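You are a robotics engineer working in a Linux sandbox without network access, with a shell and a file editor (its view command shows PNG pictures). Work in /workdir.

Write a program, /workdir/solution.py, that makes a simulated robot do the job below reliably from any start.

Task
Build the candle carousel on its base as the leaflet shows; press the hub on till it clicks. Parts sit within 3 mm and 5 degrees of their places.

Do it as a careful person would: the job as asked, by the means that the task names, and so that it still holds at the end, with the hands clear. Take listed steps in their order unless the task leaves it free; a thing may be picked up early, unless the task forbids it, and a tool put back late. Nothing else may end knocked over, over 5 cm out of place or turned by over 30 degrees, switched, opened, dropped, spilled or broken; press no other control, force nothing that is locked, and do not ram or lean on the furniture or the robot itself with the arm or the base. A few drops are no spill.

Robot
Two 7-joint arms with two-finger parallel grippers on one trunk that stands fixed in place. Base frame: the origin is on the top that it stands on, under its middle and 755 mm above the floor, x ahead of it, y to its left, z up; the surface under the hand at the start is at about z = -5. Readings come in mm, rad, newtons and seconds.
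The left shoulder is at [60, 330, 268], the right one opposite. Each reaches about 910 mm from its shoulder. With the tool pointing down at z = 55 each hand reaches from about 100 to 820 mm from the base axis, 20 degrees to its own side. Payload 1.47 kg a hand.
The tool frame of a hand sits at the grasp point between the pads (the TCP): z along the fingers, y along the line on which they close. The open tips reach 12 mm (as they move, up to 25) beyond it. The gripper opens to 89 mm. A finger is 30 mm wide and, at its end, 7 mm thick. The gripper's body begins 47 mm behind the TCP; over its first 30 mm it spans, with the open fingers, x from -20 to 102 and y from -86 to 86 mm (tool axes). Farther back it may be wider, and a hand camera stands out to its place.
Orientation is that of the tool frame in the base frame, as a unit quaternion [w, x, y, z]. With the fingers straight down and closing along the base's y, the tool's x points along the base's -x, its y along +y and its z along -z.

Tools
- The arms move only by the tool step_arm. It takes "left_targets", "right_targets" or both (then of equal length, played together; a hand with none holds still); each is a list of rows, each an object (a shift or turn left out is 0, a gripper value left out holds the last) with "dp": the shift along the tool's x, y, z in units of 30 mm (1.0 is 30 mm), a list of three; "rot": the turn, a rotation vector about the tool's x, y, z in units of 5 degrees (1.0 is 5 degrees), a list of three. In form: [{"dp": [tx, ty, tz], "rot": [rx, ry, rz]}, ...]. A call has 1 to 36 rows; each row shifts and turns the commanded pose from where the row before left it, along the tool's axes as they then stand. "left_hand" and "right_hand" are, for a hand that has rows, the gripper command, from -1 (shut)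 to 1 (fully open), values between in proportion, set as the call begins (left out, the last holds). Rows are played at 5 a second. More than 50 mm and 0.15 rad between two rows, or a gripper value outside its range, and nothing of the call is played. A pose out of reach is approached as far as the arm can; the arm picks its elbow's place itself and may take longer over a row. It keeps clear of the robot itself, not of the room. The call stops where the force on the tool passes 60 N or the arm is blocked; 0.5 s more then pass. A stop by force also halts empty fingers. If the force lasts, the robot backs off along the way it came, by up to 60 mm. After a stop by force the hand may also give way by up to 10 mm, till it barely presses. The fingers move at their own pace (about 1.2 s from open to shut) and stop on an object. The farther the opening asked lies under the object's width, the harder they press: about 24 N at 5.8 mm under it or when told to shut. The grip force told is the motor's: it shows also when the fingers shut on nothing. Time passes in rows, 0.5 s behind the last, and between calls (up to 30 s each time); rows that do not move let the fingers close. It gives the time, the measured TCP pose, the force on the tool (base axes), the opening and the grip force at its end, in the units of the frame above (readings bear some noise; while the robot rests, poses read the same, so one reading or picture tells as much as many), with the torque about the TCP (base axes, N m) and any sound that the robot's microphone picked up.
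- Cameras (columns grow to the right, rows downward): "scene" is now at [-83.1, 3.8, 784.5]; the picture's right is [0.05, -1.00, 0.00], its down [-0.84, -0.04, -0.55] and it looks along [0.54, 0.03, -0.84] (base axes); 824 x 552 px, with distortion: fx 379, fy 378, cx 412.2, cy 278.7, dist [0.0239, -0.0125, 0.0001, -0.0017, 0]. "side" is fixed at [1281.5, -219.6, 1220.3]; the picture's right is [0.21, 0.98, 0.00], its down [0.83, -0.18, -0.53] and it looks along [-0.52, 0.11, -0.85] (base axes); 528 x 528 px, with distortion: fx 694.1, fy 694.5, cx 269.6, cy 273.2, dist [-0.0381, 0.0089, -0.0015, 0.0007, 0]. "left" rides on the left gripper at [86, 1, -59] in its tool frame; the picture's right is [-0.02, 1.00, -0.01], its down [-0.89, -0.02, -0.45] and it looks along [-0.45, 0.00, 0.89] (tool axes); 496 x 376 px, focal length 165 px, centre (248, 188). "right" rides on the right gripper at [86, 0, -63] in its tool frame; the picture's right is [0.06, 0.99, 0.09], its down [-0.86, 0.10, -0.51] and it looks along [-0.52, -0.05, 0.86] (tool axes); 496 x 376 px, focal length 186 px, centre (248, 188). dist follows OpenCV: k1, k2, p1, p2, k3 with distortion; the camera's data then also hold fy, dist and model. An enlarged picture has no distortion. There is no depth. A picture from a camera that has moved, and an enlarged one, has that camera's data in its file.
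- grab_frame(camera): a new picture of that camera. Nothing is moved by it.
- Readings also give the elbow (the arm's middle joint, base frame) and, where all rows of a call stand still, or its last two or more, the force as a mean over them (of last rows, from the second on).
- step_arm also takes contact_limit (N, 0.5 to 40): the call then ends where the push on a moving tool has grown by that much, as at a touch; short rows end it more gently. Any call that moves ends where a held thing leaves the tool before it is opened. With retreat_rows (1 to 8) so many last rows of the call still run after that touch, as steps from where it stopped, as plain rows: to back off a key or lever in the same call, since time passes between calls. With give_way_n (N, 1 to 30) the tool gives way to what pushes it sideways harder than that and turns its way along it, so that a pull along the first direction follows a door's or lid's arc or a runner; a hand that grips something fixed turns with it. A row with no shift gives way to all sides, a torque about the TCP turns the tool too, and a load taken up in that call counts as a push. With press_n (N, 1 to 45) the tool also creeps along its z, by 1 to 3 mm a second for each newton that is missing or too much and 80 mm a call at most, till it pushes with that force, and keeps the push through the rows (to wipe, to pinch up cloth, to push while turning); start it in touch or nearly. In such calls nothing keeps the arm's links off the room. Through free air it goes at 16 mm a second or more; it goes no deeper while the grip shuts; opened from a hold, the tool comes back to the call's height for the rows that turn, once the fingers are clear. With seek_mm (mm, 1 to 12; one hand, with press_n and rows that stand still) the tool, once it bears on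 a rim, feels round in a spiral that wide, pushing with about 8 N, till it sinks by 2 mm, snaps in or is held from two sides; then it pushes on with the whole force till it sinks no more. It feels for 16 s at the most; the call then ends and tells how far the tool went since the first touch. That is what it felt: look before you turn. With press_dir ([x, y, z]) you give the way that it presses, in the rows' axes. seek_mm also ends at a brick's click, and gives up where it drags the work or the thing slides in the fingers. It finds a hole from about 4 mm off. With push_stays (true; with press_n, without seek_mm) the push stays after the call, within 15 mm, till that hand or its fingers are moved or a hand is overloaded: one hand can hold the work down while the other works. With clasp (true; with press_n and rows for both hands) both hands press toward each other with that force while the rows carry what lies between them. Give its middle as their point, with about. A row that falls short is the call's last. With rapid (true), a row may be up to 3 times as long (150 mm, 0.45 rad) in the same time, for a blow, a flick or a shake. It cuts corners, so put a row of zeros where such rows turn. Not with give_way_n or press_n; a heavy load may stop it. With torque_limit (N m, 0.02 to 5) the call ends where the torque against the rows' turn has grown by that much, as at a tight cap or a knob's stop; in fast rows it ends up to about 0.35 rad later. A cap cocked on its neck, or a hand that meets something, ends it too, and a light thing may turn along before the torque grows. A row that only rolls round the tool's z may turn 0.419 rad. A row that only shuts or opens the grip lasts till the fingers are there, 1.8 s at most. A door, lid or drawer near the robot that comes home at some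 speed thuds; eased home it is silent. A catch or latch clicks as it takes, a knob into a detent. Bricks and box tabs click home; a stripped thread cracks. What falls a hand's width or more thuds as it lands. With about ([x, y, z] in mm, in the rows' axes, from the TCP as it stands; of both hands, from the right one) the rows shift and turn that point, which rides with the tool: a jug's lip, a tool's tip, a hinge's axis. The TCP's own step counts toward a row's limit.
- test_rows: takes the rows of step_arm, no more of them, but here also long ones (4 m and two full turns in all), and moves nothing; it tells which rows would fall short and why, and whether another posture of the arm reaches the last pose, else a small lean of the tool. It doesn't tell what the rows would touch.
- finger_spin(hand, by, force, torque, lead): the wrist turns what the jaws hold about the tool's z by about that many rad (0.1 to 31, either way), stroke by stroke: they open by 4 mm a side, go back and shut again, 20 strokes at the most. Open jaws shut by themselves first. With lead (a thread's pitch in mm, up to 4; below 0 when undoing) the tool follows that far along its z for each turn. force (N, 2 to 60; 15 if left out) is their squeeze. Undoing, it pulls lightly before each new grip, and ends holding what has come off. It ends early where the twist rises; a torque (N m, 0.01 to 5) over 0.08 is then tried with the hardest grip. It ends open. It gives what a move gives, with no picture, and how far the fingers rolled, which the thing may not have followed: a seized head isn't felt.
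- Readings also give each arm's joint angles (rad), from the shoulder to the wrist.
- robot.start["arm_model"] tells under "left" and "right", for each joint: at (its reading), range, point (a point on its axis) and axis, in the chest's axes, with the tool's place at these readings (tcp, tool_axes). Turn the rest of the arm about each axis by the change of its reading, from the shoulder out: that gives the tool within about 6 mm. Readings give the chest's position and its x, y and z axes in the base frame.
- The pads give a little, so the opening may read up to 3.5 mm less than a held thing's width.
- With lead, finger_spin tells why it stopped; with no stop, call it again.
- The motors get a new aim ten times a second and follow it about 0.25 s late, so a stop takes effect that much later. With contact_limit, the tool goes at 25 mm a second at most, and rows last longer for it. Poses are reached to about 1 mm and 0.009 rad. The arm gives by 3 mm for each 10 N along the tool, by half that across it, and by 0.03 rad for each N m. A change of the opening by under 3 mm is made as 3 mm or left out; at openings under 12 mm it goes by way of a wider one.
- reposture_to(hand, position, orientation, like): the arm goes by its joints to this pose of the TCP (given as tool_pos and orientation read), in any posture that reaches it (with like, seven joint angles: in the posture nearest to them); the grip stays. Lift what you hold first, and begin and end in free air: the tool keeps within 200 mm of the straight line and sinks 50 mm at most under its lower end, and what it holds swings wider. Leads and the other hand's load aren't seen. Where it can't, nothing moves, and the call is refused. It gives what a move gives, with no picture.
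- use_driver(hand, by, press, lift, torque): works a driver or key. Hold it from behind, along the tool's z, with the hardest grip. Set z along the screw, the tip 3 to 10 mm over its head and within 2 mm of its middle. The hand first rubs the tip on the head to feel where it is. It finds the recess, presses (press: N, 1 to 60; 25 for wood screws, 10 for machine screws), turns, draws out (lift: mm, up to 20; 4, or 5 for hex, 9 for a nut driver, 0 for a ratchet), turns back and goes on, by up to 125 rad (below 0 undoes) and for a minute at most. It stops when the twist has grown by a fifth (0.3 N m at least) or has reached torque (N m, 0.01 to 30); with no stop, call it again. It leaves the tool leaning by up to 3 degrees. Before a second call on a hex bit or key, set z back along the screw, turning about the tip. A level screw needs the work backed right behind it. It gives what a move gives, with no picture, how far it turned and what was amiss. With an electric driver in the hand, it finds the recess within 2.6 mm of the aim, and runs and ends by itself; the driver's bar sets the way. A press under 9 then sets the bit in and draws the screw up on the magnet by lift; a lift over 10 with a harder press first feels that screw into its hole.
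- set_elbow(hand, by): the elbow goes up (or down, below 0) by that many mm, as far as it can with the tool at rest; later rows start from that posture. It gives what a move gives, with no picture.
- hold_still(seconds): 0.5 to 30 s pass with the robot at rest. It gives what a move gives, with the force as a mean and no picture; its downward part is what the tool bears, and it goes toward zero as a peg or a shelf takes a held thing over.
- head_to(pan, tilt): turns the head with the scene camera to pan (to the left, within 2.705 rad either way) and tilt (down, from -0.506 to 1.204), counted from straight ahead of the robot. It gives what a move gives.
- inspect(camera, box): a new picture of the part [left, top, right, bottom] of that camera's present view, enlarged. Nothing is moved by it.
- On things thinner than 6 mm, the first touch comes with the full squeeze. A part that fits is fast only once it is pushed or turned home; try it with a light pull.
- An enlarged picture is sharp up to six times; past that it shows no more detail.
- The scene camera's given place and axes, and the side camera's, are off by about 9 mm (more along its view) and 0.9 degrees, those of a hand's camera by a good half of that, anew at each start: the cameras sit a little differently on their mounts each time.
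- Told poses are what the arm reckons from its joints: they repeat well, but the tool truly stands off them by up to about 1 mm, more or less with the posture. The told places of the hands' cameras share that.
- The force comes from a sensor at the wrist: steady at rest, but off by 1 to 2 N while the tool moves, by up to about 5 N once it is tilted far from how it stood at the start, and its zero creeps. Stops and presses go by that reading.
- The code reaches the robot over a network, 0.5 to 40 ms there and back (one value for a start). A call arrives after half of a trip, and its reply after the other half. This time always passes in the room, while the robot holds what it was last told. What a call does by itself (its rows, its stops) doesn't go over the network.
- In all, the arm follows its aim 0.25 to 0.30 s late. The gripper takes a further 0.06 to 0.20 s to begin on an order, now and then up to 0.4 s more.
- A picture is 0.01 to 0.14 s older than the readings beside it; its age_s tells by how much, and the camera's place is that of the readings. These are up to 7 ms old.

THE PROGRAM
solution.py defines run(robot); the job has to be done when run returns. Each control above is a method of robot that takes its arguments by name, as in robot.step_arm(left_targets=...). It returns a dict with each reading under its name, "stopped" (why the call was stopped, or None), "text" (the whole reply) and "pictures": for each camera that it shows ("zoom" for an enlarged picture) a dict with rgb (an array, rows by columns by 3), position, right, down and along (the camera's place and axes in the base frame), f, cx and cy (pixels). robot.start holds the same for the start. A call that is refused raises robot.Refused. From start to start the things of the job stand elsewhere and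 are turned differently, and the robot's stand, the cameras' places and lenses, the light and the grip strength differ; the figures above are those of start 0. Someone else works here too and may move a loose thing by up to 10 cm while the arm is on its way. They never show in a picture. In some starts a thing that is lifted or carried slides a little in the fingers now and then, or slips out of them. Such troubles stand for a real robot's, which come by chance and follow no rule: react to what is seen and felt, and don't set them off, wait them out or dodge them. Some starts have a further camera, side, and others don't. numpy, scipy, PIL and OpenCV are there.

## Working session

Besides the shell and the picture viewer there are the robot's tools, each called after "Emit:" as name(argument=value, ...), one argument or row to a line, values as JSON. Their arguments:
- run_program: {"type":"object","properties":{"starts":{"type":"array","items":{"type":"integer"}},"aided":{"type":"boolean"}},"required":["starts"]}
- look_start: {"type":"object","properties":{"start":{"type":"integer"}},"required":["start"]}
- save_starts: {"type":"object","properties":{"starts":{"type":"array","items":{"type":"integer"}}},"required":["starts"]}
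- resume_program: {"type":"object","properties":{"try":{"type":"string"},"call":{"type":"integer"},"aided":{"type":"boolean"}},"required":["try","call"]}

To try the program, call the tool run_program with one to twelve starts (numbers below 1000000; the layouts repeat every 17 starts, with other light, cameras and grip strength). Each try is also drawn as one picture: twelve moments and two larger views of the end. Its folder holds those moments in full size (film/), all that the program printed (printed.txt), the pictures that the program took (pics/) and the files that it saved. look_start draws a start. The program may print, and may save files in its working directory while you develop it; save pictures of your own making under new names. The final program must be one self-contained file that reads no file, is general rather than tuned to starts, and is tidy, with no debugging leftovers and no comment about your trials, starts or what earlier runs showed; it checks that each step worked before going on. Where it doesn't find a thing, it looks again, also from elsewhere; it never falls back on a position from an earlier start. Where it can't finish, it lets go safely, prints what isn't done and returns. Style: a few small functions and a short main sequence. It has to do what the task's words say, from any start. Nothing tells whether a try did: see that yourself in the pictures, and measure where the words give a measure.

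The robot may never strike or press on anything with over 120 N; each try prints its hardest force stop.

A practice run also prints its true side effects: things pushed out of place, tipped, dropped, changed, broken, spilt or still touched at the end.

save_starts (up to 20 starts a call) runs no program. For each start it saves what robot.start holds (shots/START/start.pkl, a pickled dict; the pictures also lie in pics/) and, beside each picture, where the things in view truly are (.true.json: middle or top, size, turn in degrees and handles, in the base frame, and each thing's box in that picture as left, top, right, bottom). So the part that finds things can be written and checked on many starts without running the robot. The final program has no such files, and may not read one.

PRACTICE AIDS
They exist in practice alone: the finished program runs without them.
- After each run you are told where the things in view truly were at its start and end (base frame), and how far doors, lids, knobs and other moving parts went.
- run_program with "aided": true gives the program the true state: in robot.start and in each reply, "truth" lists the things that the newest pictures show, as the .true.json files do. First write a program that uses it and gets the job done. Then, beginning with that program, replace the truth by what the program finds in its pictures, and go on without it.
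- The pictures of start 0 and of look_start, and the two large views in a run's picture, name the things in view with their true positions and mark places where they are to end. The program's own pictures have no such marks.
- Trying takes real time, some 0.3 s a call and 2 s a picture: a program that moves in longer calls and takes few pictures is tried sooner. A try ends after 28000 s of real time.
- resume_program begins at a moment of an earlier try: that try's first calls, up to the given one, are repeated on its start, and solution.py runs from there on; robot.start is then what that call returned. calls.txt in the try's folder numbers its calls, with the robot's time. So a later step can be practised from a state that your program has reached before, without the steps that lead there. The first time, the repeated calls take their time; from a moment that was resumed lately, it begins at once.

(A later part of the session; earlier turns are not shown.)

View /workdir/dev/m0.png

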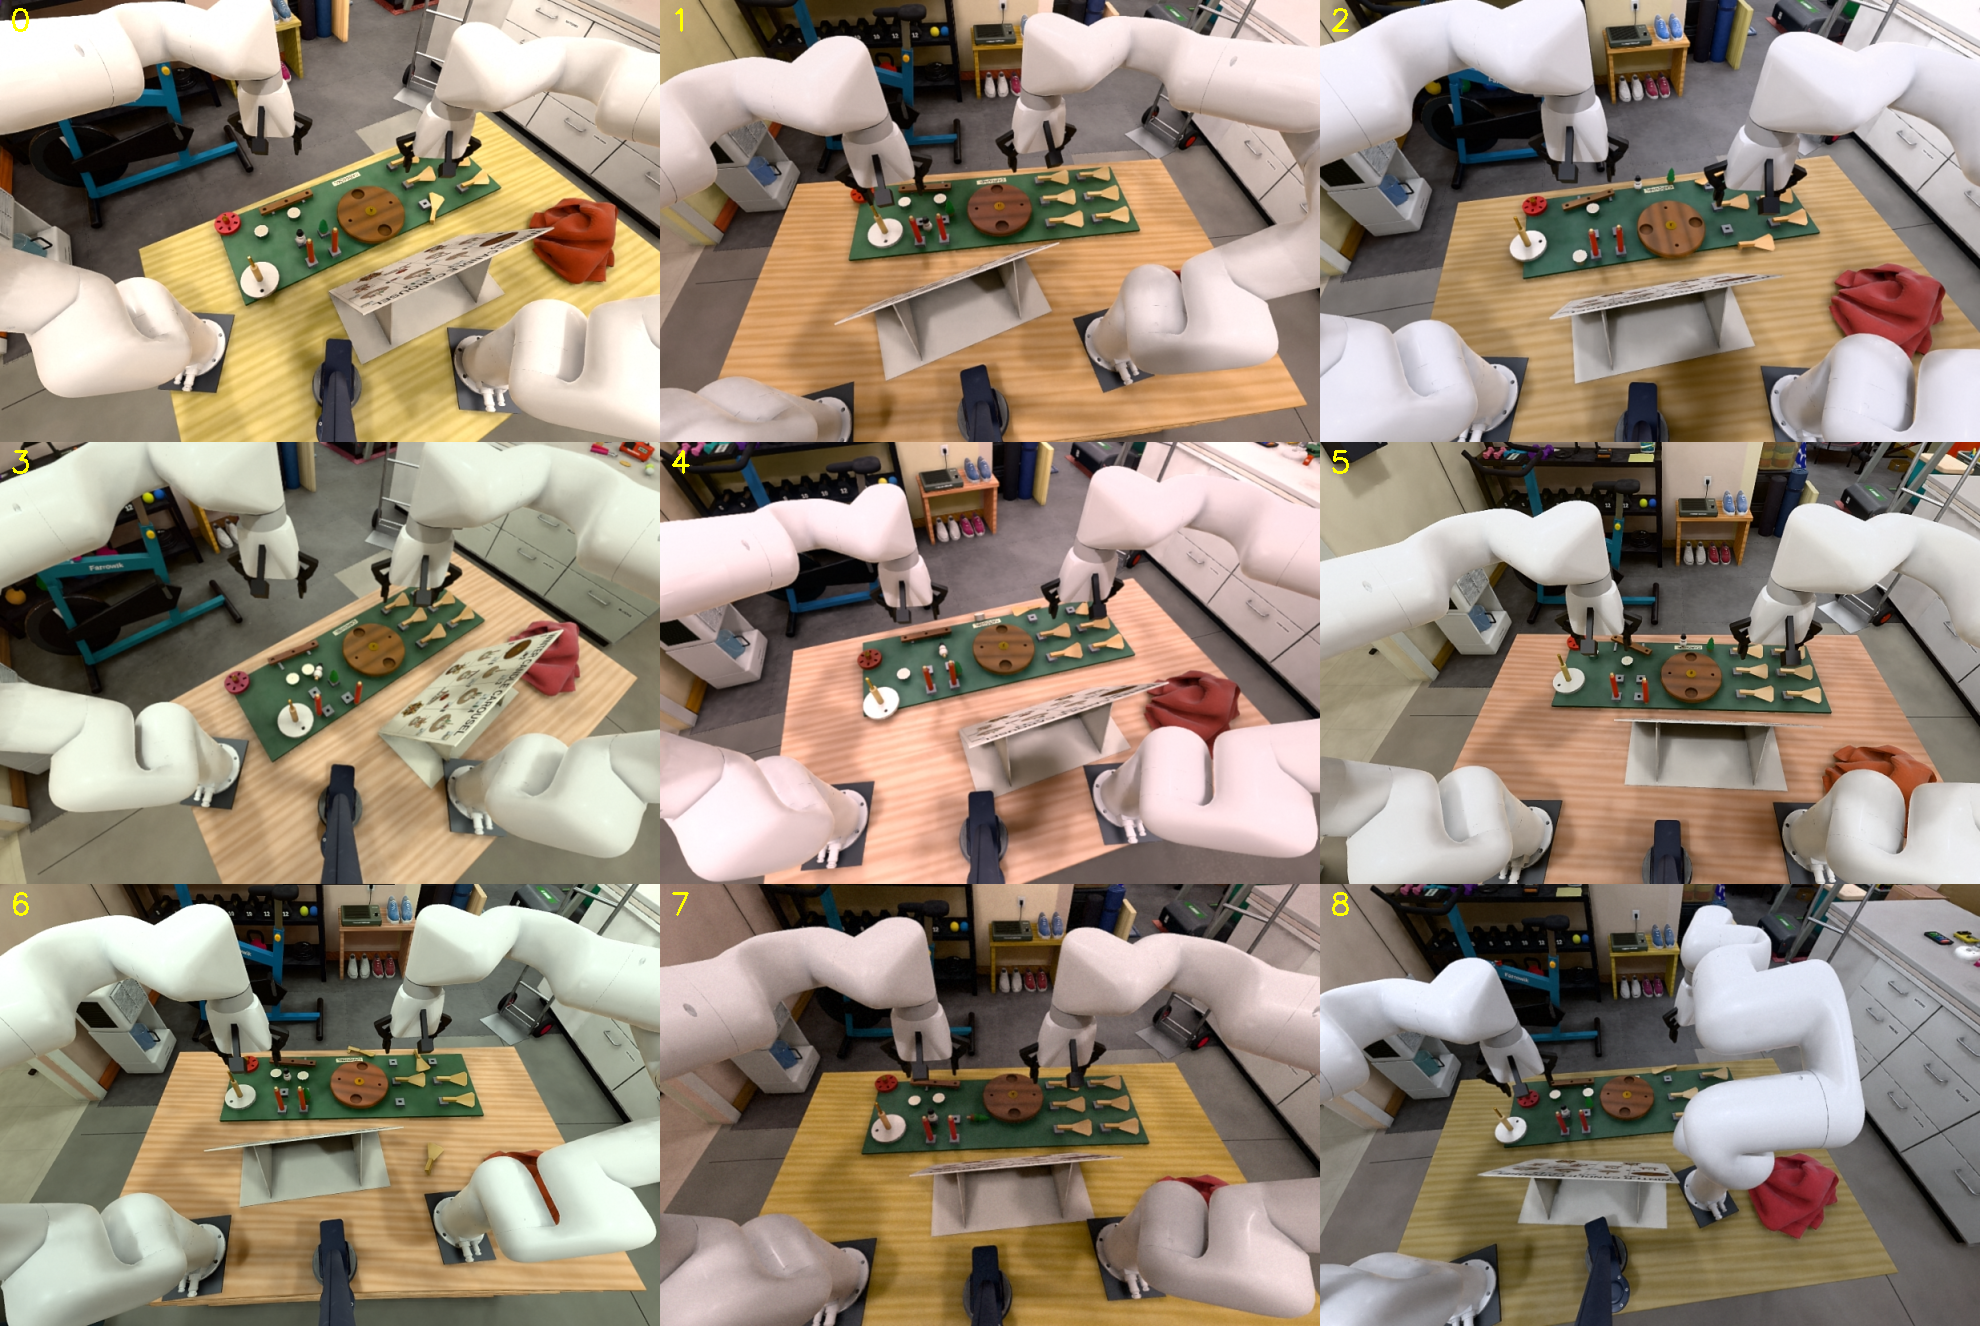

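View /workdir/dev/m1.png

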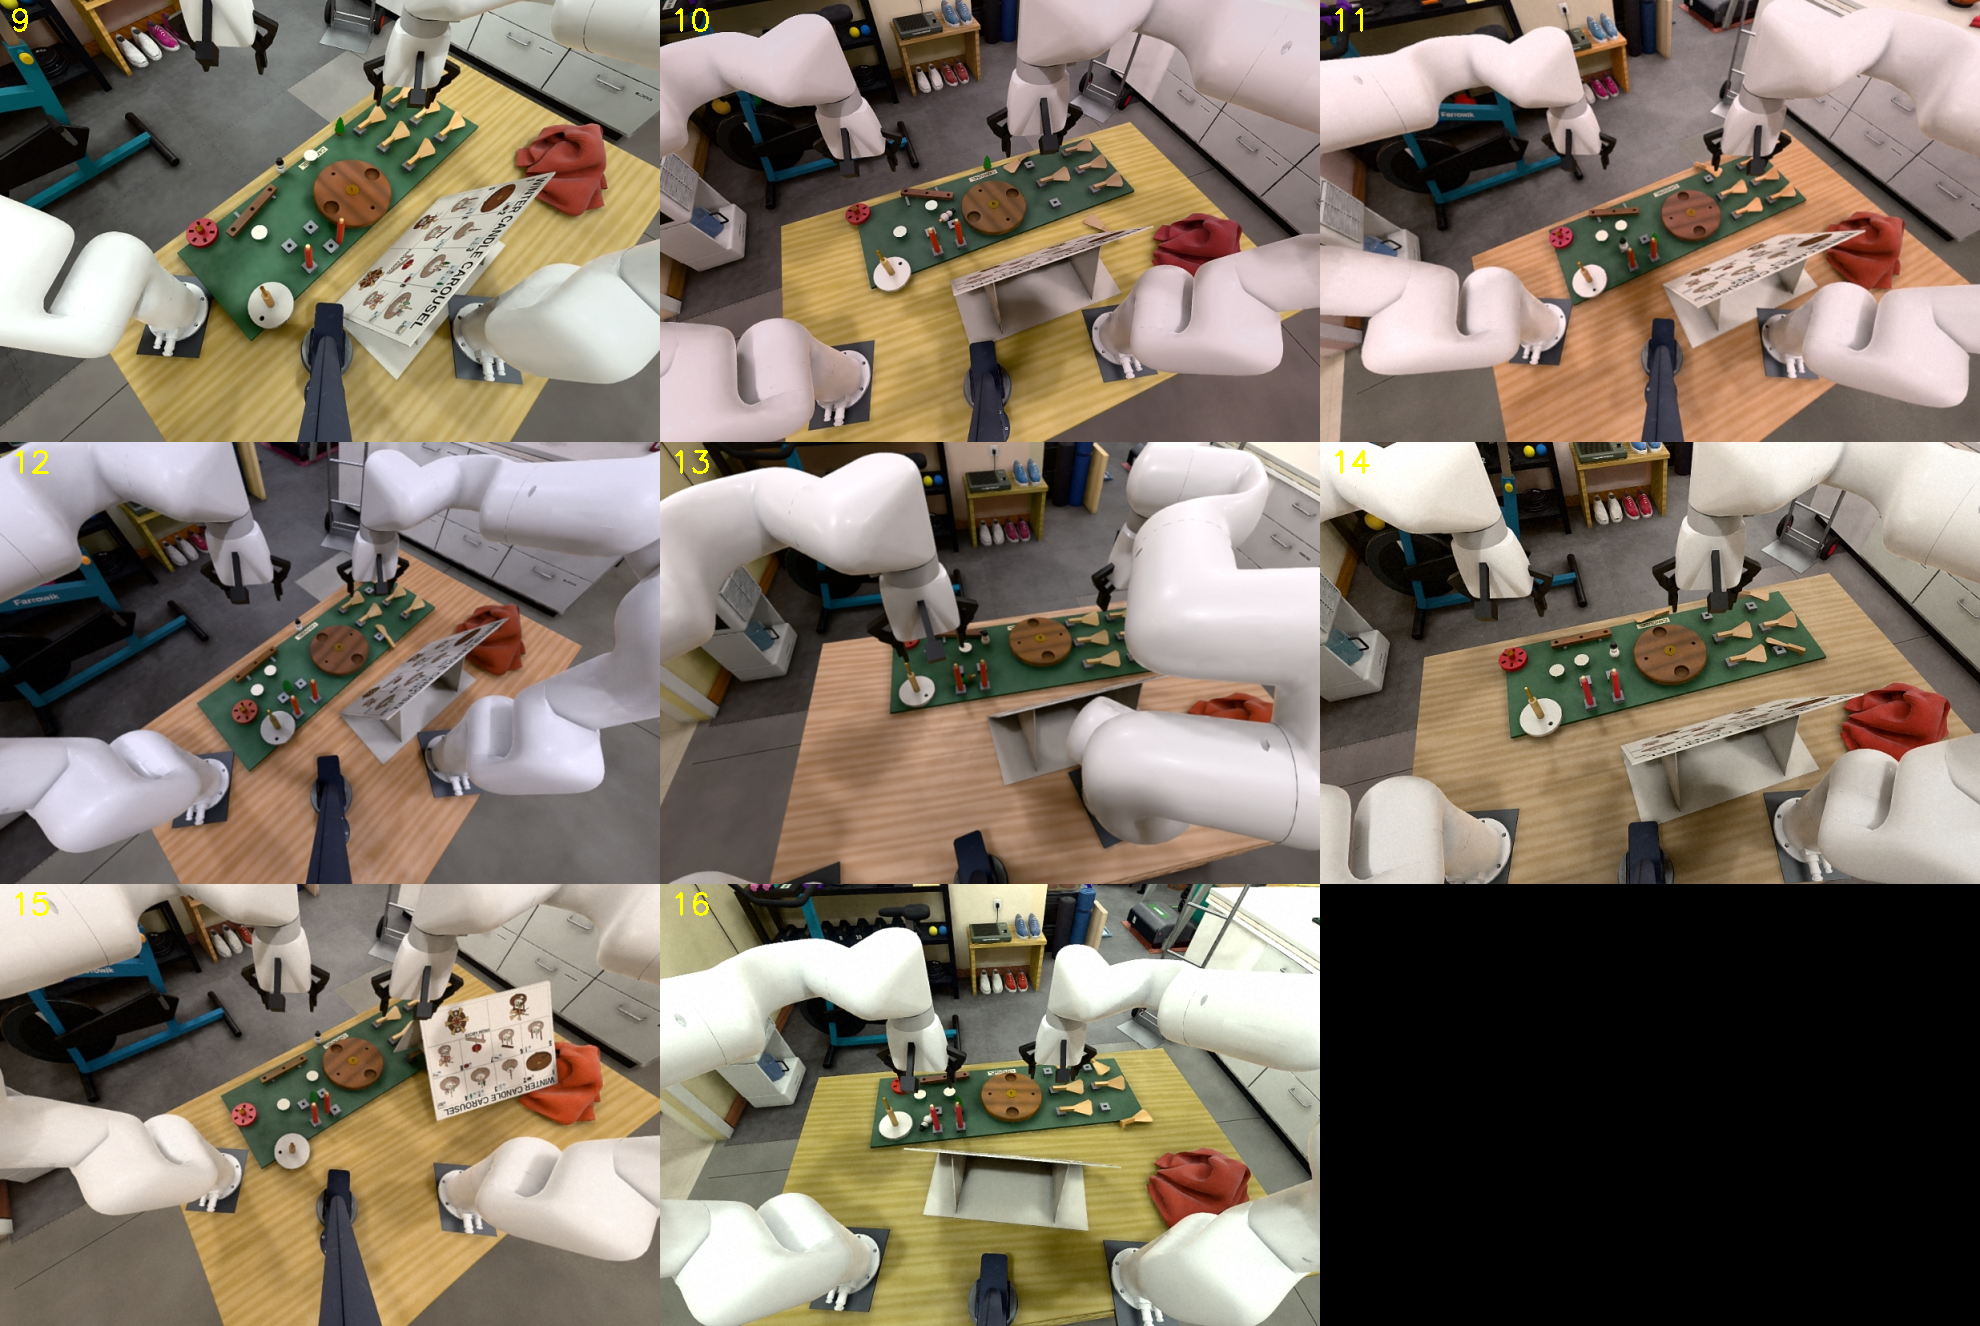

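```bash
cd /workdir/dev; sed -n '120,400p' all_truth.txt | sed 's/carousel //; s/\.0//g; s/{}//' | cut -c1-100 | awk '{ if ($1=="==") print $1,$2,$3; else print}' | sed -E 's/\[(107, 46, 35|38, 38, 22|16, 16, 124|200, 200, 48|170, 24, 12|28, 28, 73|27, 27, 63|100, 100, 136|74, 74, 50)\] //' | tr -d ',' | tr -s ' ' | tr '\n' ';' | sed 's/==/\n==/g'
```

```text
== start 7; base [537 -116 32] 87 0 [8 56] ; beam [623 145 21] -99 0 [15 27] ; fir [466 2 20] 176 97 [-2 41] ; post [395 76 73] 88 0 [11 135] ; post [398 146 73] 0 0 [11 135] ; snowman [467 144 44] 108 0 [12 75] ; turntable [450 278 76] 103 0 [8 144] ; vane [582 -298 25] -92 3 [4 45] ; vane [492 -294 25] -92 3 [4 45] ; vane [402 -291 25] -92 3 [4 45] ; vane [577 -443 25] -92 3 [4 45] ; vane [487 -439 25] -92 3 [4 45] ; vane [397 -436 25] -92 3 [4 45] ; tealight [549 129 18] -68 0 [8 29] ; tealight [545 207 18] -171 0 [8 29] ; vane hub [637 312 33] 144 0 [8 58] ;
== start 8; base [463 -225 27] 64 0 [3 51] ; beam [610 -51 16] 75 0 [10 22] ; fir [475 -86 39] -25 0 [3 76] ; post [385 -48 68] -45 0 [6 130] ; post [403 20 68] 75 0 [6 130] ; snowman [471 2 39] -178 0 [7 70] ; turntable [479 188 71] -44 0 [3 139] ; vane [556 -423 5] 82 9 [-20 30] ; vane [397 -431 20] -105 3 [0 41] ; vane [310 -408 20] -105 3 [-1 41] ; vane [446 -594 20] -105 3 [0 41] ; vane [359 -571 20] -105 3 [0 41] ; vane [272 -548 20] -105 3 [0 41] ; tealight [535 -96 14] -50 0 [3 24] ; tealight [568 20 14] 135 0 [3 24] ; vane hub [591 115 28] -153 0 [3 53] ;
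== start 9; base [381 -40 32] 47 0 [8 56] ; beam [315 208 21] -31 0 [15 27] ; fir [589 3 45] 2 0 [8 81] ; post [244 -14 70] -24 0 [8 132] ; post [177 52 74] 161 0 [12 136] ; snowman [440 152 40] 172 0 [8 71] ; turntable [84 128 76] 156 0 [8 144] ; vane [637 -87 25] -41 3 [5 46] ; vane [578 -155 25] -41 3 [5 46] ; vane [518 -222 25] -41 3 [5 46] ; vane [746 -183 25] -41 3 [5 46] ; vane [687 -251 25] -41 3 [5 46] ; vane [627 -318 25] -41 3 [5 46] ; tealight [493 77 19] 39 0 [8 30] ; tealight [250 179 19] -36 0 [8 30] ; vane hub [245 319 33] 32 0 [8 58] ;
== start 10; base [485 -84 35] 29 0 [11 59] ; beam [572 120 24] -105 0 [18 30] ; fir [655 -86 47] -66 0 [11 84] ; post [375 28 76] 91 0 [14 138] ; post [357 95 76] 105 0 [14 138] ; snowman [478 62 23] -137 96 [3 42] ; turntable [307 222 79] -40 0 [11 147] ; vane [676 -195 16] 127 27 [-14 46] ; vane [575 -299 28] -75 3 [7 49] ; vane [376 -396 8] 31 33 [-28 43] ; vane [699 -416 28] -75 3 [8 49] ; vane [612 -439 28] -75 3 [8 48] ; vane [525 -462 28] -75 3 [8 48] ; tealight [518 107 22] 122 0 [11 32] ; tealight [434 202 22] 177 0 [11 32] ; vane hub [528 336 36] -174 0 [11 61] ;
== start 11; base [437 -79 32] 111 0 [8 56] ; beam [439 182 21] 97 0 [15 27] ; fir [329 35 44] -140 0 [8 81] ; post [277 36 73] 119 0 [11 135] ; post [243 97 73] 115 0 [11 135] ; snowman [305 131 44] 119 0 [12 75] ; turntable [193 221 76] -147 0 [8 144] ; vane [666 -149 10] -114 32 [-20 40] ; vane [550 -233 25] -61 3 [4 46] ; vane [471 -276 25] -61 3 [4 46] ; vane [699 -317 25] -61 3 [5 46] ; vane [620 -360 25] -61 3 [5 45] ; vane [541 -403 25] -61 3 [5 45] ; tealight [383 150 19] 172 0 [8 29] ; tealight [341 207 19] -165 0 [8 29] ; vane hub [334 340 33] -168 0 [8 58] ;
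== start 12; base [441 -67 30] 137 0 [6 54] ; beam [415 215 19] -48 0 [13 25] ; fir [309 108 43] -133 0 [6 79] ; post [270 24 72] 129 0 [10 134] ; post [226 79 72] -26 0 [10 134] ; snowman [549 68 38] -35 0 [6 69] ; turntable [189 139 74] 177 0 [6 142] ; vane [655 -138 24] -51 3 [3 44] ; vane [585 -194 24] -51 3 [3 44] ; vane [485 -239 16] 21 7 [-7 40] ; vane [779 -243 12] -114 19 [-13 36] ; vane [675 -308 24] -51 3 [3 44] ; vane [605 -364 24] -51 3 [3 44] ; tealight [380 164 17] 111 0 [6 28] ; tealight [313 203 17] 137 0 [6 28] ; vane hub [249 238 31] -158 0 [6 56] ;
== start 13; base [545 -363 32] 85 0 [8 56] ; beam [671 -131 21] -110 0 [15 27] ; fir [482 -93 20] -172 97 [-1 42] ; post [443 -146 74] 81 0 [12 136] ; post [454 -77 74] -134 0 [12 136] ; snowman [604 -198 40] 149 0 [8 71] ; turntable [495 41 76] -141 0 [8 144] ; vane [582 -540 25] -99 3 [5 46] ; vane [493 -526 25] -99 3 [5 46] ; vane [404 -511 25] -99 3 [5 46] ; vane [559 -683 25] -99 3 [5 46] ; vane [470 -669 25] -99 3 [5 46] ; vane [381 -654 25] -99 3 [5 46] ; tealight [598 -130 19] -36 0 [8 30] ; tealight [625 -26 19] -50 0 [8 30] ; vane hub [703 37 33] -162 0 [8 58] ;
== start 14; base [520 -91 33] 109 0 [9 57] ; beam [594 155 22] 103 0 [16 28] ; fir [434 59 45] 164 0 [9 82] ; post [394 52 74] -32 0 [12 136] ; post [378 120 74] 15 0 [12 136] ; snowman [528 60 40] -180 0 [9 72] ; turntable [350 239 77] -130 0 [9 145] ; vane [678 -52 12] 108 3 [-9 33] ; vane [584 -281 26] -77 3 [5 47] ; vane [496 -301 26] -77 3 [5 47] ; vane [757 -375 11] -105 32 [-19 41] ; vane [617 -422 26] -77 3 [6 46] ; vane [531 -415 24] 60 3 [3 45] ; tealight [510 149 20] 29 0 [9 30] ; tealight [479 211 20] 9 0 [9 30] ; vane hub [532 336 34] 124 0 [9 59] ;
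== start 15; base [449 -27 35] 140 0 [11 59] ; beam [414 198 24] 128 0 [18 30] ; fir [304 88 48] -109 0 [11 84] ; post [269 44 73] -30 0 [11 135] ; post [232 76 77] 128 0 [15 139] ; snowman [545 96 31] 21 0 [-1 62] ; turntable [130 127 76] 103 12 [-4 157] ; vane [658 -147 28] -52 3 [8 49] ; vane [587 -202 28] -52 3 [8 49] ; vane [517 -257 27] -52 7 [2 52] ; vane [747 -261 28] -52 3 [8 49] ; vane [676 -317 28] -52 3 [8 49] ; vane [605 -371 29] -53 5 [7 50] ; tealight [389 100 22] -145 0 [11 33] ; tealight [280 178 22] -87 0 [11 33] ; vane hub [242 294 36] -172 0 [11 61] ;
== start 16; base [569 -32 32] 93 0 [8 56] ; beam [644 200 21] -77 0 [15 27] ; fir [512 133 49] 100 0 [12 85] ; post [443 121 73] 100 0 [11 135] ; post [430 189 73] 101 0 [11 135] ; snowman [454 229 20] 34 96 [2 39] ; turntable [442 321 76] 40 0 [8 144] ; vane [755 -185 10] -124 32 [-20 39] ; vane [616 -221 25] -80 3 [4 45] ; vane [527 -237 25] -80 3 [4 45] ; vane [749 -337 13] -147 19 [-11 37] ; vane [641 -364 25] -80 3 [4 45] ; vane [506 -425 9] -68 31 [-20 39] ; tealight [575 173 18] -65 0 [8 29] ; tealight [558 267 18] -63 0 [8 29] ; vane hub [607 338 33] 62 0 [8 58] ;
```

```bash
cd /workdir; cat > solution.py <<'E'
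import numpy as np, cv2, pickle
from scipy.spatial.transform import Rotation as Rot
def R_of(q): return Rot.from_quat([q[1],q[2],q[3],q[0]]).as_matrix()
def q_of(R):
    q=Rot.from_matrix(R).as_quat(); return [float(q[3]),float(q[0]),float(q[1]),float(q[2])]
def save(r,name):
    for c,p in r['pictures'].items():
        cv2.imwrite(f'{name}_{c}.png',p['rgb'][:,:,::-1])
        print(name,c,{k:(v.shape if k=='rgb' else v) for k,v in p.items()})
def run(robot):
    print([m for m in dir(robot) if not m.startswith('_')])
    r=robot.step_arm(right_targets=[{'dp':[0,-1,-0.5]}]*8)
    print(r['text']); print(r.keys(), list(r['pictures']))
    r=robot.inspect(camera='side',box=[55,15,275,235]); print(r['text']); save(r,'leaf')
    for i,b in enumerate([[70,60,170,160],[140,30,240,130],[95,130,195,230],[170,90,270,190]]):
        r=robot.inspect(camera='side',box=b); save(r,f'leaf{i}')
    for i,b in enumerate([[200,185,310,295],[270,115,370,215],[320,95,420,195],[335,160,455,280],[140,235,250,345],[140,320,250,430]]):
        r=robot.inspect(camera='side',box=b); save(r,f'part{i}')
    r=robot.inspect(camera='left',box=[200,80,320,200]); save(r,'lz'); print(r['text'])
E
```

```text
(no output)
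```

Emit:
run_program(
  starts=[0],
)

```text
start 0: the program ran to its end; ended at 2 s after 13 calls; force stops 0; side effects: none; picture: runs/003_start0/film.png
truly, at the start (base frame, mm): carousel base middle [454.0, -78.0, 31.0], turned -59.0 degrees; carousel turntable middle [232.0, 214.0, 75.0], turned -160.0 degrees; carousel fir middle [386.0, 57.0, 48.0], turned 120.0 degrees; carousel snowman middle [351.0, 118.0, 43.0], turned 120.0 degrees; tealight middle [442.0, 150.0, 18.0], turned -94.0 degrees; carousel post middle [325.0, 22.0, 73.0], turned 120.0 degrees; tealight middle [374.0, 235.0, 18.0], turned 17.0 degrees; carousel post middle [290.0, 83.0, 73.0], turned 120.0 degrees; carousel beam middle [486.0, 179.0, 20.0], turned -60.0 degrees; carousel vane middle [683.0, -195.0, 25.0], turned -60.0 degrees; carousel vane middle [605.0, -240.0, 25.0], turned -60.0 degrees; carousel vane middle [495.0, -276.0, 13.0], turned -15.0 degrees; carousel vane middle [780.0, -277.0, 15.0], turned 148.0 degrees; carousel vane middle [678.0, -365.0, 25.0], turned -60.0 degrees; carousel vane middle [600.0, -411.0, 25.0], turned -60.0 degrees; vane hub middle [400.0, 341.0, 32.0], turned -91.0 degrees
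truly, at the end (base frame, mm): carousel base middle [454.0, -78.0, 31.0], turned -59.0 degrees; carousel turntable middle [232.0, 214.0, 75.0], turned -160.0 degrees; carousel fir middle [386.0, 57.0, 48.0], turned 120.0 degrees; carousel snowman middle [351.0, 118.0, 43.0], turned 120.0 degrees; tealight middle [442.0, 150.0, 18.0], turned -94.0 degrees; carousel post middle [325.0, 22.0, 73.0], turned 120.0 degrees; tealight middle [374.0, 235.0, 18.0], turned 17.0 degrees; carousel post middle [290.0, 83.0, 73.0], turned 120.0 degrees; carousel beam middle [486.0, 179.0, 20.0], turned -60.0 degrees; carousel vane middle [683.0, -195.0, 25.0], turned -60.0 degrees; carousel vane middle [605.0, -240.0, 25.0], turned -60.0 degrees; carousel vane middle [495.0, -276.0, 13.0], turned -15.0 degrees; carousel vane middle [780.0, -277.0, 15.0], turned 148.0 degrees; carousel vane middle [678.0, -365.0, 25.0], turned -60.0 degrees; carousel vane middle [600.0, -411.0, 25.0], turned -60.0 degrees; vane hub middle [400.0, 341.0, 32.0], turned -91.0 degrees
f': 3631.9, 'cx': 682.4, 'cy': 1277.1, 'age_s': 0.033, 'rgb': (528, 528, 3)}
leaf2 zoom {'position': array([1281.5, -219.6, 1220.3]), 'right': array([0.2069, 0.9784, 0.    ]), 'down': array([ 0.8316, -0.1759, -0.5268]), 'along': array([-0.5154,  0.109 , -0.85  ]), 'f': 3641.1, 'cx': 919.5, 'cy': 753.7, 'age_s': 0.02, 'rgb': (528, 528, 3)}
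leaf3 zoom {'position': array([1281.5, -219.6, 1220.3]), 'right': array([0.2069, 0.9784, 0.    ]), 'down': array([ 0.8316, -0.1759, -0.5268]), 'along': array([-0.5154,  0.109 , -0.85  ]), 'f': 3650.3, 'cx': 525.5, 'cy': 965.0, 'age_s': 0.03, 'rgb': (528, 528, 3)}
part0 zoom {'position': array([1281.5, -219.6, 1220.3]), 'right': array([0.2069, 0.9784, 0.    ]), 'down': array([ 0.8316, -0.1759, -0.5268]), 'along': array([-0.5154,  0.109 , -0.85  ]), 'f': 3329.9, 'cx': 334.0, 'cy': 423.3, 'age_s': 0.017, 'rgb': (528, 528, 3)}
part1 zoom {'position': array([1281.5, -219.6, 1220.3]), 'right': array([0.2069, 0.9784, 0.    ]), 'down': array([ 0.8316, -0.1759, -0.5268]), 'along': array([-0.5154,  0.109 , -0.85  ]), 'f': 3656.5, 'cx': -1.9, 'cy': 834.1, 'age_s': 0.037, 'rgb': (528, 528, 3)}
part2 zoom {'position': array([1281.5, -219.6, 1220.3]), 'right': array([0.2069, 0.9784, 0.    ]), 'down': array([ 0.8316, -0.1759, -0.5268]), 'along': array([-0.5154,  0.109 , -0.85  ]), 'f': 3650.3, 'cx': -265.2, 'cy': 938.7, 'age_s': 0.023, 'rgb': (528, 528, 3)}
part3 zoom {'position': array([1281.5, -219.6, 1220.3]), 'right': array([0.2069, 0.9784, 0.    ]), 'down': array([ 0.8316, -0.1759, -0.5268]), 'along': array([-0.5154,  0.109 , -0.85  ]), 'f': 3042.0, 'cx': -286.7, 'cy': 497.2, 'age_s': 0.043, 'rgb': (528, 528, 3)}
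part4 zoom {'position': array([1281.5, -219.6, 1220.3]), 'right': array([0.2069, 0.9784, 0.    ]), 'down': array([ 0.8316, -0.1759, -0.5268]), 'along': array([-0.5154,  0.109 , -0.85  ]), 'f': 3322.3, 'cx': 621.6, 'cy': 183.2, 'age_s': 0.03, 'rgb': (528, 528, 3)}
part5 zoom {'position': array([1281.5, -219.6, 1220.3]), 'right': array([0.2069, 0.9784, 0.    ]), 'down': array([ 0.8316, -0.1759, -0.5268]), 'along': array([-0.5154,  0.109 , -0.85  ]), 'f': 3312.2, 'cx': 621.1, 'cy': -223.3, 'age_s': 0.017, 'rgb': (528, 528, 3)}
lz zoom {'position': array([348.1, 163. , 354.4]), 'right': array([0.0167, 0.9998, 0.0057]), 'down': array([ 0.8942, -0.0176,  0.4472]), 'along': array([ 0.4472, -0.0024, -0.8944]), 'f': 515.7, 'cx': 210.4, 'cy': 338.4, 'age_s': 0.044, 'rgb': (376, 496, 3)}
3.13 times; it has an f, cx and cy of its own
```

```bash
cd /workdir/runs/003_start0; ls . pics film; head -40 printed.txt | cut -c1-600; cat calls.txt | cut -c1-200
```

```text
.:
calls.txt
film
film.png
leaf0_zoom.png
leaf1_zoom.png
leaf2_zoom.png
leaf3_zoom.png
leaf_zoom.png
lz_zoom.png
part0_zoom.png
part1_zoom.png
part2_zoom.png
part3_zoom.png
part4_zoom.png
part5_zoom.png
pics
printed.txt
solution.py

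film:
00_0s.png
01_0s.png
02_0s.png
03_0s.png
04_0s.png
05_0s.png
06_2s.png
07_2s.png
08_2s.png
09_2s.png
10_2s.png
11_2s.png

pics:
000_left.json
000_left.png
000_right.json
000_right.png
000_scene.json
000_scene.png
000_side.json
000_side.png
002_zoom.json
002_zoom.png
003_zoom.json
003_zoom.png
004_zoom.json
004_zoom.png
005_zoom.json
005_zoom.png
006_zoom.json
006_zoom.png
007_zoom.json
007_zoom.png
008_zoom.json
008_zoom.png
009_zoom.json
009_zoom.png
010_zoom.json
010_zoom.png
011_zoom.json
011_zoom.png
012_zoom.json
012_zoom.png
013_zoom.json
013_zoom.png
['Refused', 'start']
t: 2.2
left_tool_pos: [433.8, 162.9, 296.2]
left_orientation: [0.0, -0.001, 1.0, 0.0]
left_force: [0.0, -0.1, 0.0]
left_moment: [0.01, 0.0, 0.0]
left_finger_gap: 88.8
left_grasp_force: 0.0
left_joint angles: [0.853, -0.255, -0.386, 2.091, -0.099, 1.29, -2.632]
left_elbow: [57.1, 362.8, 564.0]
right_tool_pos: [424.8, -425.3, 384.6]
right_orientation: [0.0, -0.001, 1.0, 0.001]
right_force: [0.2, 0.1, 0.3]
right_moment: [-0.03, 0.03, -0.01]
right_finger_gap: 88.8
right_grasp_force: 0.1
right_joint angles: [1.035, -0.644, -0.869, 1.888, -0.478, 1.688, -2.927]
right_elbow: [19.0, -479.2, 522.9]
right joints allow a turn about the tool's z of: [6.283, -0.873]
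chest position: [-0.2, -0.0, 268.1]
chest axes: [[1.0, 0.0, 0.0], [0.0, 1.0, 0.0], [0.0, 0.0, 1.0]]
head pan, tilt: [0.051, 0.995]
dict_keys(['stopped', 'text', 't', 'left_tool_pos', 'left_orientation', 'left_force', 'left_moment', 'left_finger_gap', 'left_grasp_force', 'left_joint angles', 'left_elbow', 'right_tool_pos', 'right_orientation', 'right_force', 'right_moment', 'right_finger_gap', 'right_grasp_force', 'right_joint angles', 'right_elbow', "right joints allow a turn about the tool's z of", 'chest position', 'chest axes', 'head pan, tilt', 'pictures']) []
2.38 times; it has an f, cx and cy of its own
leaf zoom {'position': array([1281.5, -219.6, 1220.3]), 'right': array([0.2069, 0.9784, 0.    ]), 'down': array([ 0.8316, -0.1759, -0.5268]), 'along': array([-0.5154,  0.109 , -0.85  ]), 'f': 1652.3, 'cx': 515.0, 'cy': 618.7, 'age_s': 0.026, 'rgb': (528, 528, 3)}
leaf0 zoom {'position': array([1281.5, -219.6, 1220.3]), 'right': array([0.2069, 0.9784, 0.    ]), 'down': array([ 0.8316, -0.1759, -0.5268]), 'along': array([-0.5154,  0.109 , -0.85  ]), 'f': 3625.8, 'cx': 1049.3, 'cy': 1119.2, 'age_s': 0.046, 'rgb': (528, 528, 3)}
leaf1 zoom {'position': array([1281.5, -219.6, 1220.3]), 'right': array([0.2069, 0.9784, 0.    ]), 'down': array([ 0.8316, -0.1759, -0.5268]), 'along': array([-0.5154,  0.109 , -0.85  ]), 'f': 3631.9, 'cx': 682.4, 'cy': 1277.1, 'age_s': 0.033, 'rgb': (528, 528, 3)}
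leaf2 zoom {'position': array([1281.5, -219.6, 1220.3]), 'right': array([0.2069, 0.9784, 0.    ]), 'down': array([ 0.8316, -0.1759, -0.5268]), 'along': array([-0.5154,  0.109 , -0.85  ]), 'f': 3641.1, 'cx': 919.5, 'cy': 753.7, 'age_s': 0.02, 'rgb': (528, 528, 3)}
leaf3 zoom {'position': array([1281.5, -219.6, 1220.3]), 'right': array([0.2069, 0.9784, 0.    ]), 'down': array([ 0.8316, -0.1759, -0.5268]), 'along': array([-0.5154,  0.109 , -0.85  ]), 'f': 3650.3, 'cx': 525.5, 'cy': 965.0, 'age_s': 0.03, 'rgb': (528, 528, 3)}
part0 zoom {'position': array([1281.5, -219.6, 1220.3]), 'right': array([0.2069, 0.9784, 0.    ]), 'down': array([ 0.8316, -0.1759, -0.5268]), 'along': array([-0.5154,  0.109 , -0.85  ]), 'f': 3329.9, 'cx': 334.0, 'cy': 423.3, 'age_s': 0.017, 'rgb': (528, 528, 3)}
part1 zoom {'position': array([1281.5, -219.6, 1220.3]), 'right': array([0.2069, 0.9784, 0.    ]), 'down': array([ 0.8316, -0.1759, -0.5268]), 'along': array([-0.5154,  0.109 , -0.85  ]), 'f': 3656.5, 'cx': -1.9, 'cy': 834.1, 'age_s': 0.037, 'rgb': (528, 528, 3)}
part2 zoom {'position': array([1281.5, -219.6, 1220.3]), 'right': array([0.2069, 0.9784, 0.    ]), 'down': array([ 0.8316, -0.1759, -0.5268]), 'along': array([-0.5154,  0.109 , -0.85  ]), 'f': 3650.3, 'cx': -265.2, 'cy': 938.7, 'age_s': 0.023, 'rgb': (528, 528, 3)}
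part3 zoom {'position': array([1281.5, -219.6, 1220.3]), 'right': array([0.2069, 0.9784, 0.    ]), 'down': array([ 0.8316, -0.1759, -0.5268]), 'along': array([-0.5154,  0.109 , -0.85  ]), 'f': 3042.0, 'cx': -286.7, 'cy': 497.2, 'age_s': 0.043, 'rgb': (528, 528, 3)}
part4 zoom {'position': array([1281.5, -219.6, 1220.3]), 'right': array([0.2069, 0.9784, 0.    ]), 'down': array([ 0.8316, -0.1759, -0.5268]), 'along': array([-0.5154,  0.109 , -0.85  ]), 'f': 3322.3, 'cx': 621.6, 'cy': 183.2, 'age_s': 0.03, 'rgb': (528, 528, 3)}
part5 zoom {'position': array([1281.5, -219.6, 1220.3]), 'right': array([0.2069, 0.9784, 0.    ]), 'down': array([ 0.8316, -0.1759, -0.5268]), 'along': array([-0.5154,  0.109 , -0.85  ]), 'f': 3312.2, 'cx': 621.1, 'cy': -223.3, 'age_s': 0.017, 'rgb': (528, 528, 3)}
lz zoom {'position': array([348.1, 163. , 354.4]), 'right': array([0.0167, 0.9998, 0.0057]), 'down': array([ 0.8942, -0.0176,  0.4472]), 'along': array([ 0.4472, -0.0024, -0.8944]), 'f': 515.7, 'cx': 210.4, 'cy': 338.4, 'age_s': 0.044, 'rgb': (376, 496, 3)}
3.13 times; it has an f, cx and cy of its own
1 2.2 s step_arm
2 2.2 s inspect
3 2.2 s inspect
4 2.2 s inspect
5 2.2 s inspect
6 2.2 s inspect
7 2.3 s inspect
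8 2.3 s inspect
9 2.3 s inspect
10 2.3 s inspect
11 2.4 s inspect
12 2.4 s inspect
13 2.4 s inspect
```

```bash
cd /workdir/runs/003_start0; python3 -c "
import cv2,numpy as np
a=[cv2.imread(f'leaf{i}_zoom.png') for i in range(4)]
cv2.imwrite('/workdir/dev/v.png',cv2.resize(np.vstack([np.hstack(a[:2]),np.hstack(a[2:])]),None,fx=1.4,fy=1.4,interpolation=cv2.INTER_CUBIC))
a=[cv2.imread(f'part{i}_zoom.png') for i in range(6)]
cv2.imwrite('/workdir/dev/v2.png',np.vstack([np.hstack(a[:3]),np.hstack(a[3:])]))
"
```

```text
(no output)
```

View /workdir/dev/v.png

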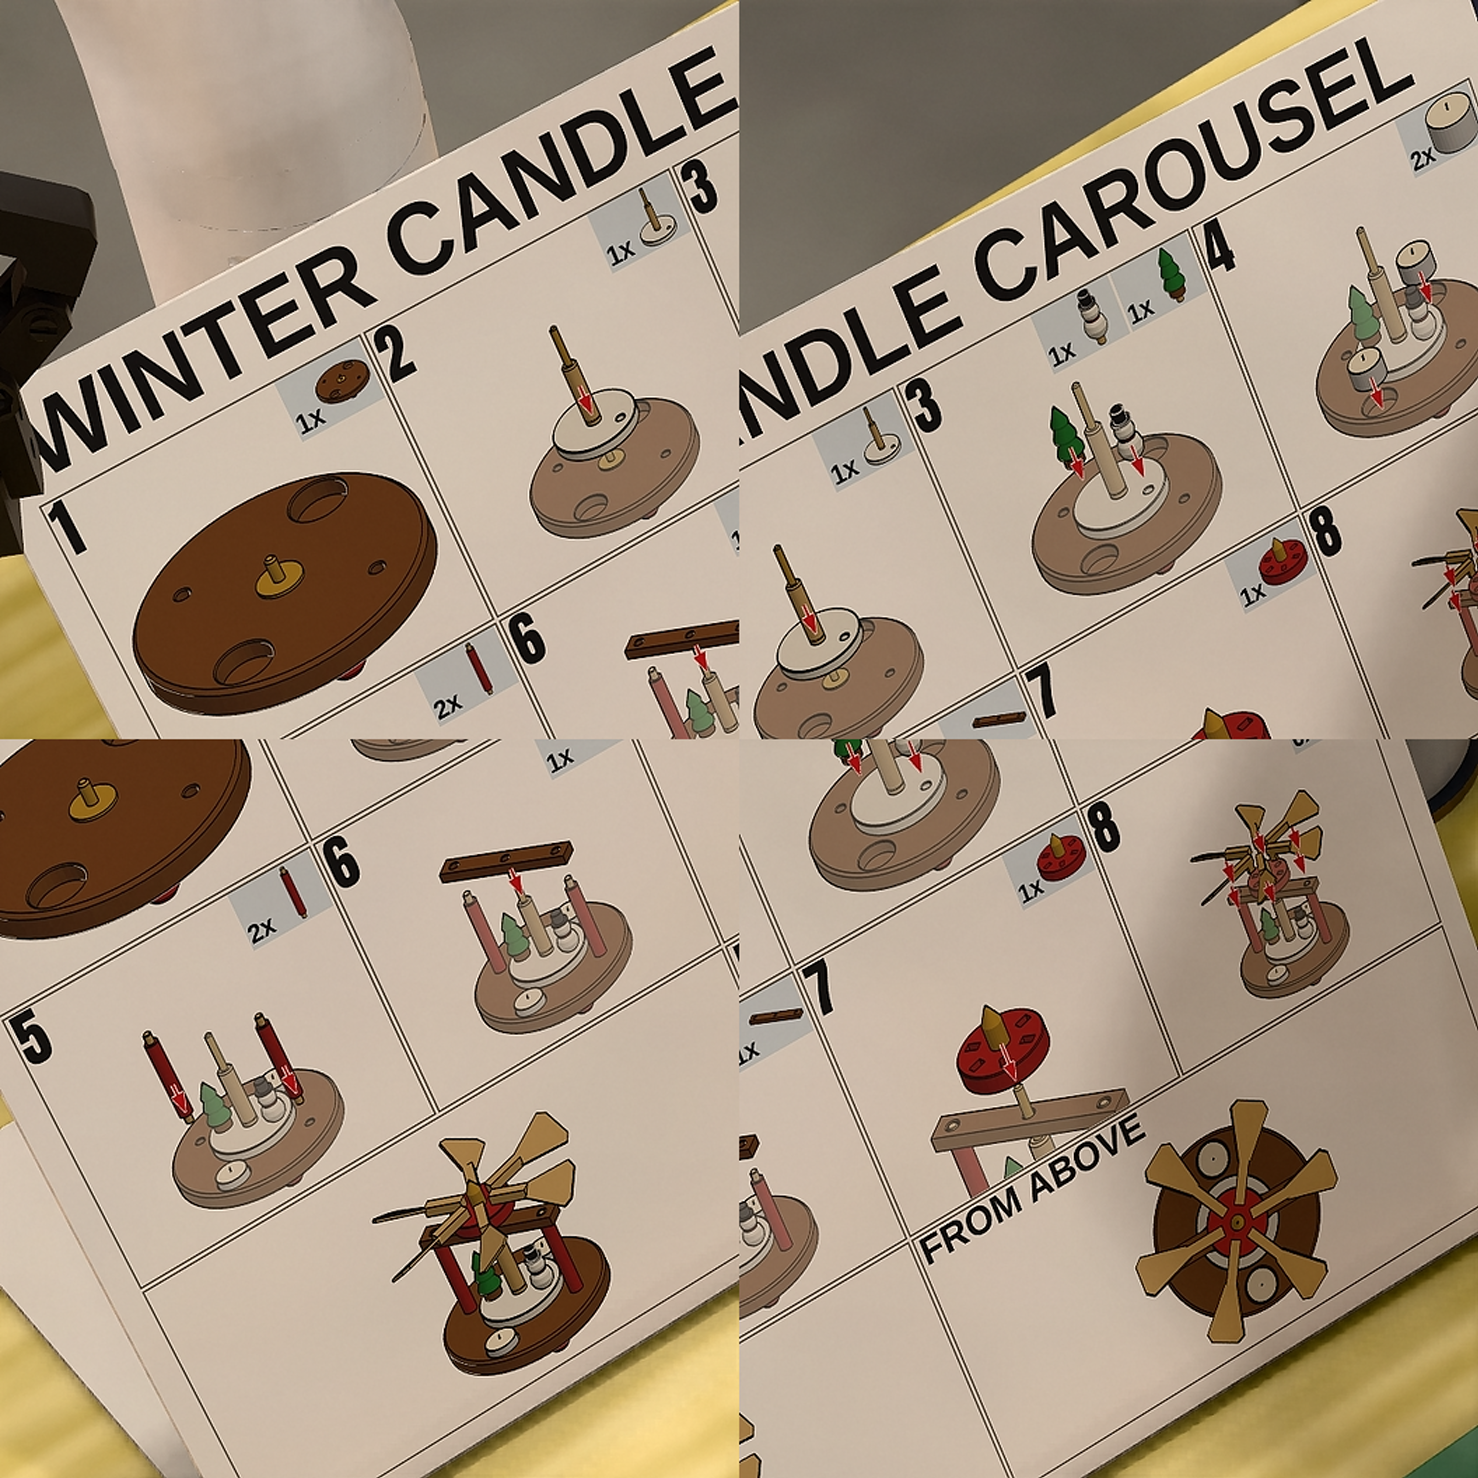

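View /workdir/dev/v2.png

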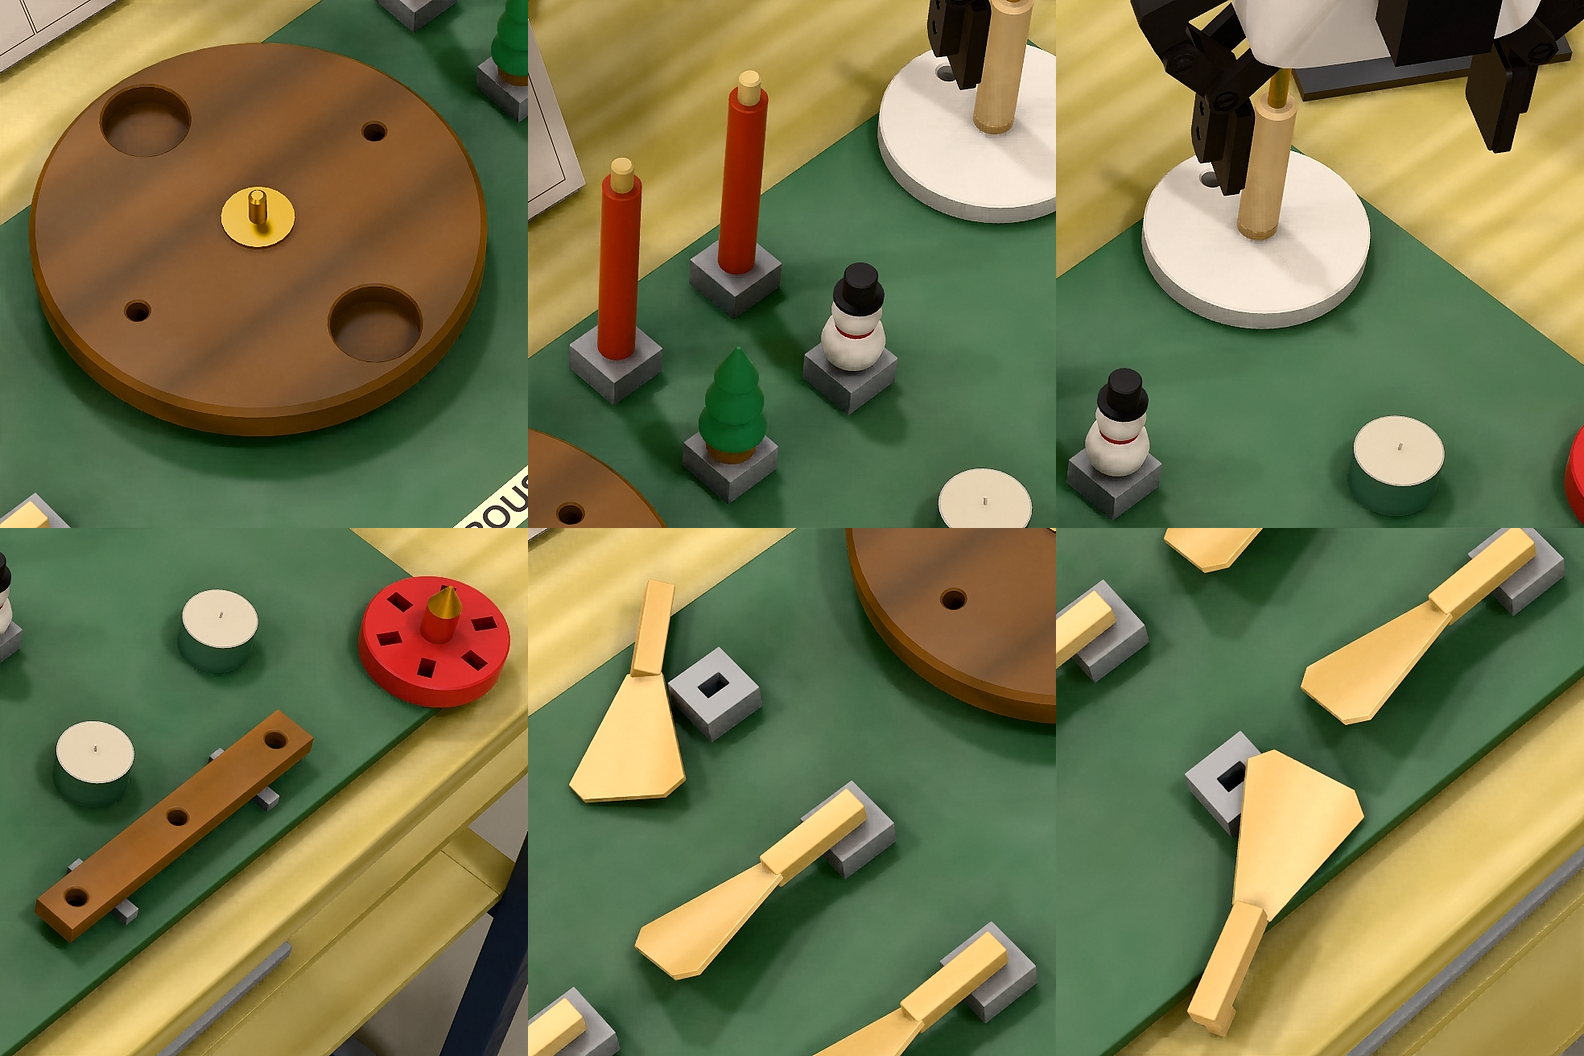

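Emit:
save_starts(
  starts=[17,18,19,20,21,22,23,32,34,49,1000,1001,5000,77777,123456,999999],
)

```text
shots/17: start.pkl, pics/000_scene.true.json, pics/000_right.true.json, pics/000_left.true.json, pics/000_side.true.json
shots/18: start.pkl, pics/000_scene.true.json, pics/000_right.true.json, pics/000_left.true.json, pics/000_side.true.json
shots/19: start.pkl, pics/000_scene.true.json, pics/000_right.true.json, pics/000_left.true.json, pics/000_side.true.json
shots/20: start.pkl, pics/000_scene.true.json, pics/000_right.true.json, pics/000_left.true.json, pics/000_side.true.json
shots/21: start.pkl, pics/000_scene.true.json, pics/000_right.true.json, pics/000_left.true.json, pics/000_side.true.json
shots/22: start.pkl, pics/000_scene.true.json, pics/000_right.true.json, pics/000_left.true.json, pics/000_side.true.json
shots/23: start.pkl, pics/000_scene.true.json, pics/000_right.true.json, pics/000_left.true.json, pics/000_side.true.json
shots/32: start.pkl, pics/000_scene.true.json, pics/000_right.true.json, pics/000_left.true.json, pics/000_side.true.json
shots/34: start.pkl, pics/000_scene.true.json, pics/000_right.true.json, pics/000_left.true.json, pics/000_side.true.json
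shots/49: start.pkl, pics/000_scene.true.json, pics/000_right.true.json, pics/000_left.true.json, pics/000_side.true.json
shots/1000: start.pkl, pics/000_scene.true.json, pics/000_right.true.json, pics/000_left.true.json, pics/000_side.true.json
start 1001: the simulator could not run this start; take another
shots/5000: start.pkl, pics/000_scene.true.json, pics/000_right.true.json, pics/000_left.true.json, pics/000_side.true.json
shots/77777: start.pkl, pics/000_scene.true.json, pics/000_right.true.json, pics/000_left.true.json, pics/000_side.true.json
shots/123456: start.pkl, pics/000_scene.true.json, pics/000_right.true.json, pics/000_left.true.json, pics/000_side.true.json
shots/999999: start.pkl, pics/000_scene.true.json, pics/000_right.true.json, pics/000_left.true.json, pics/000_side.true.json
```

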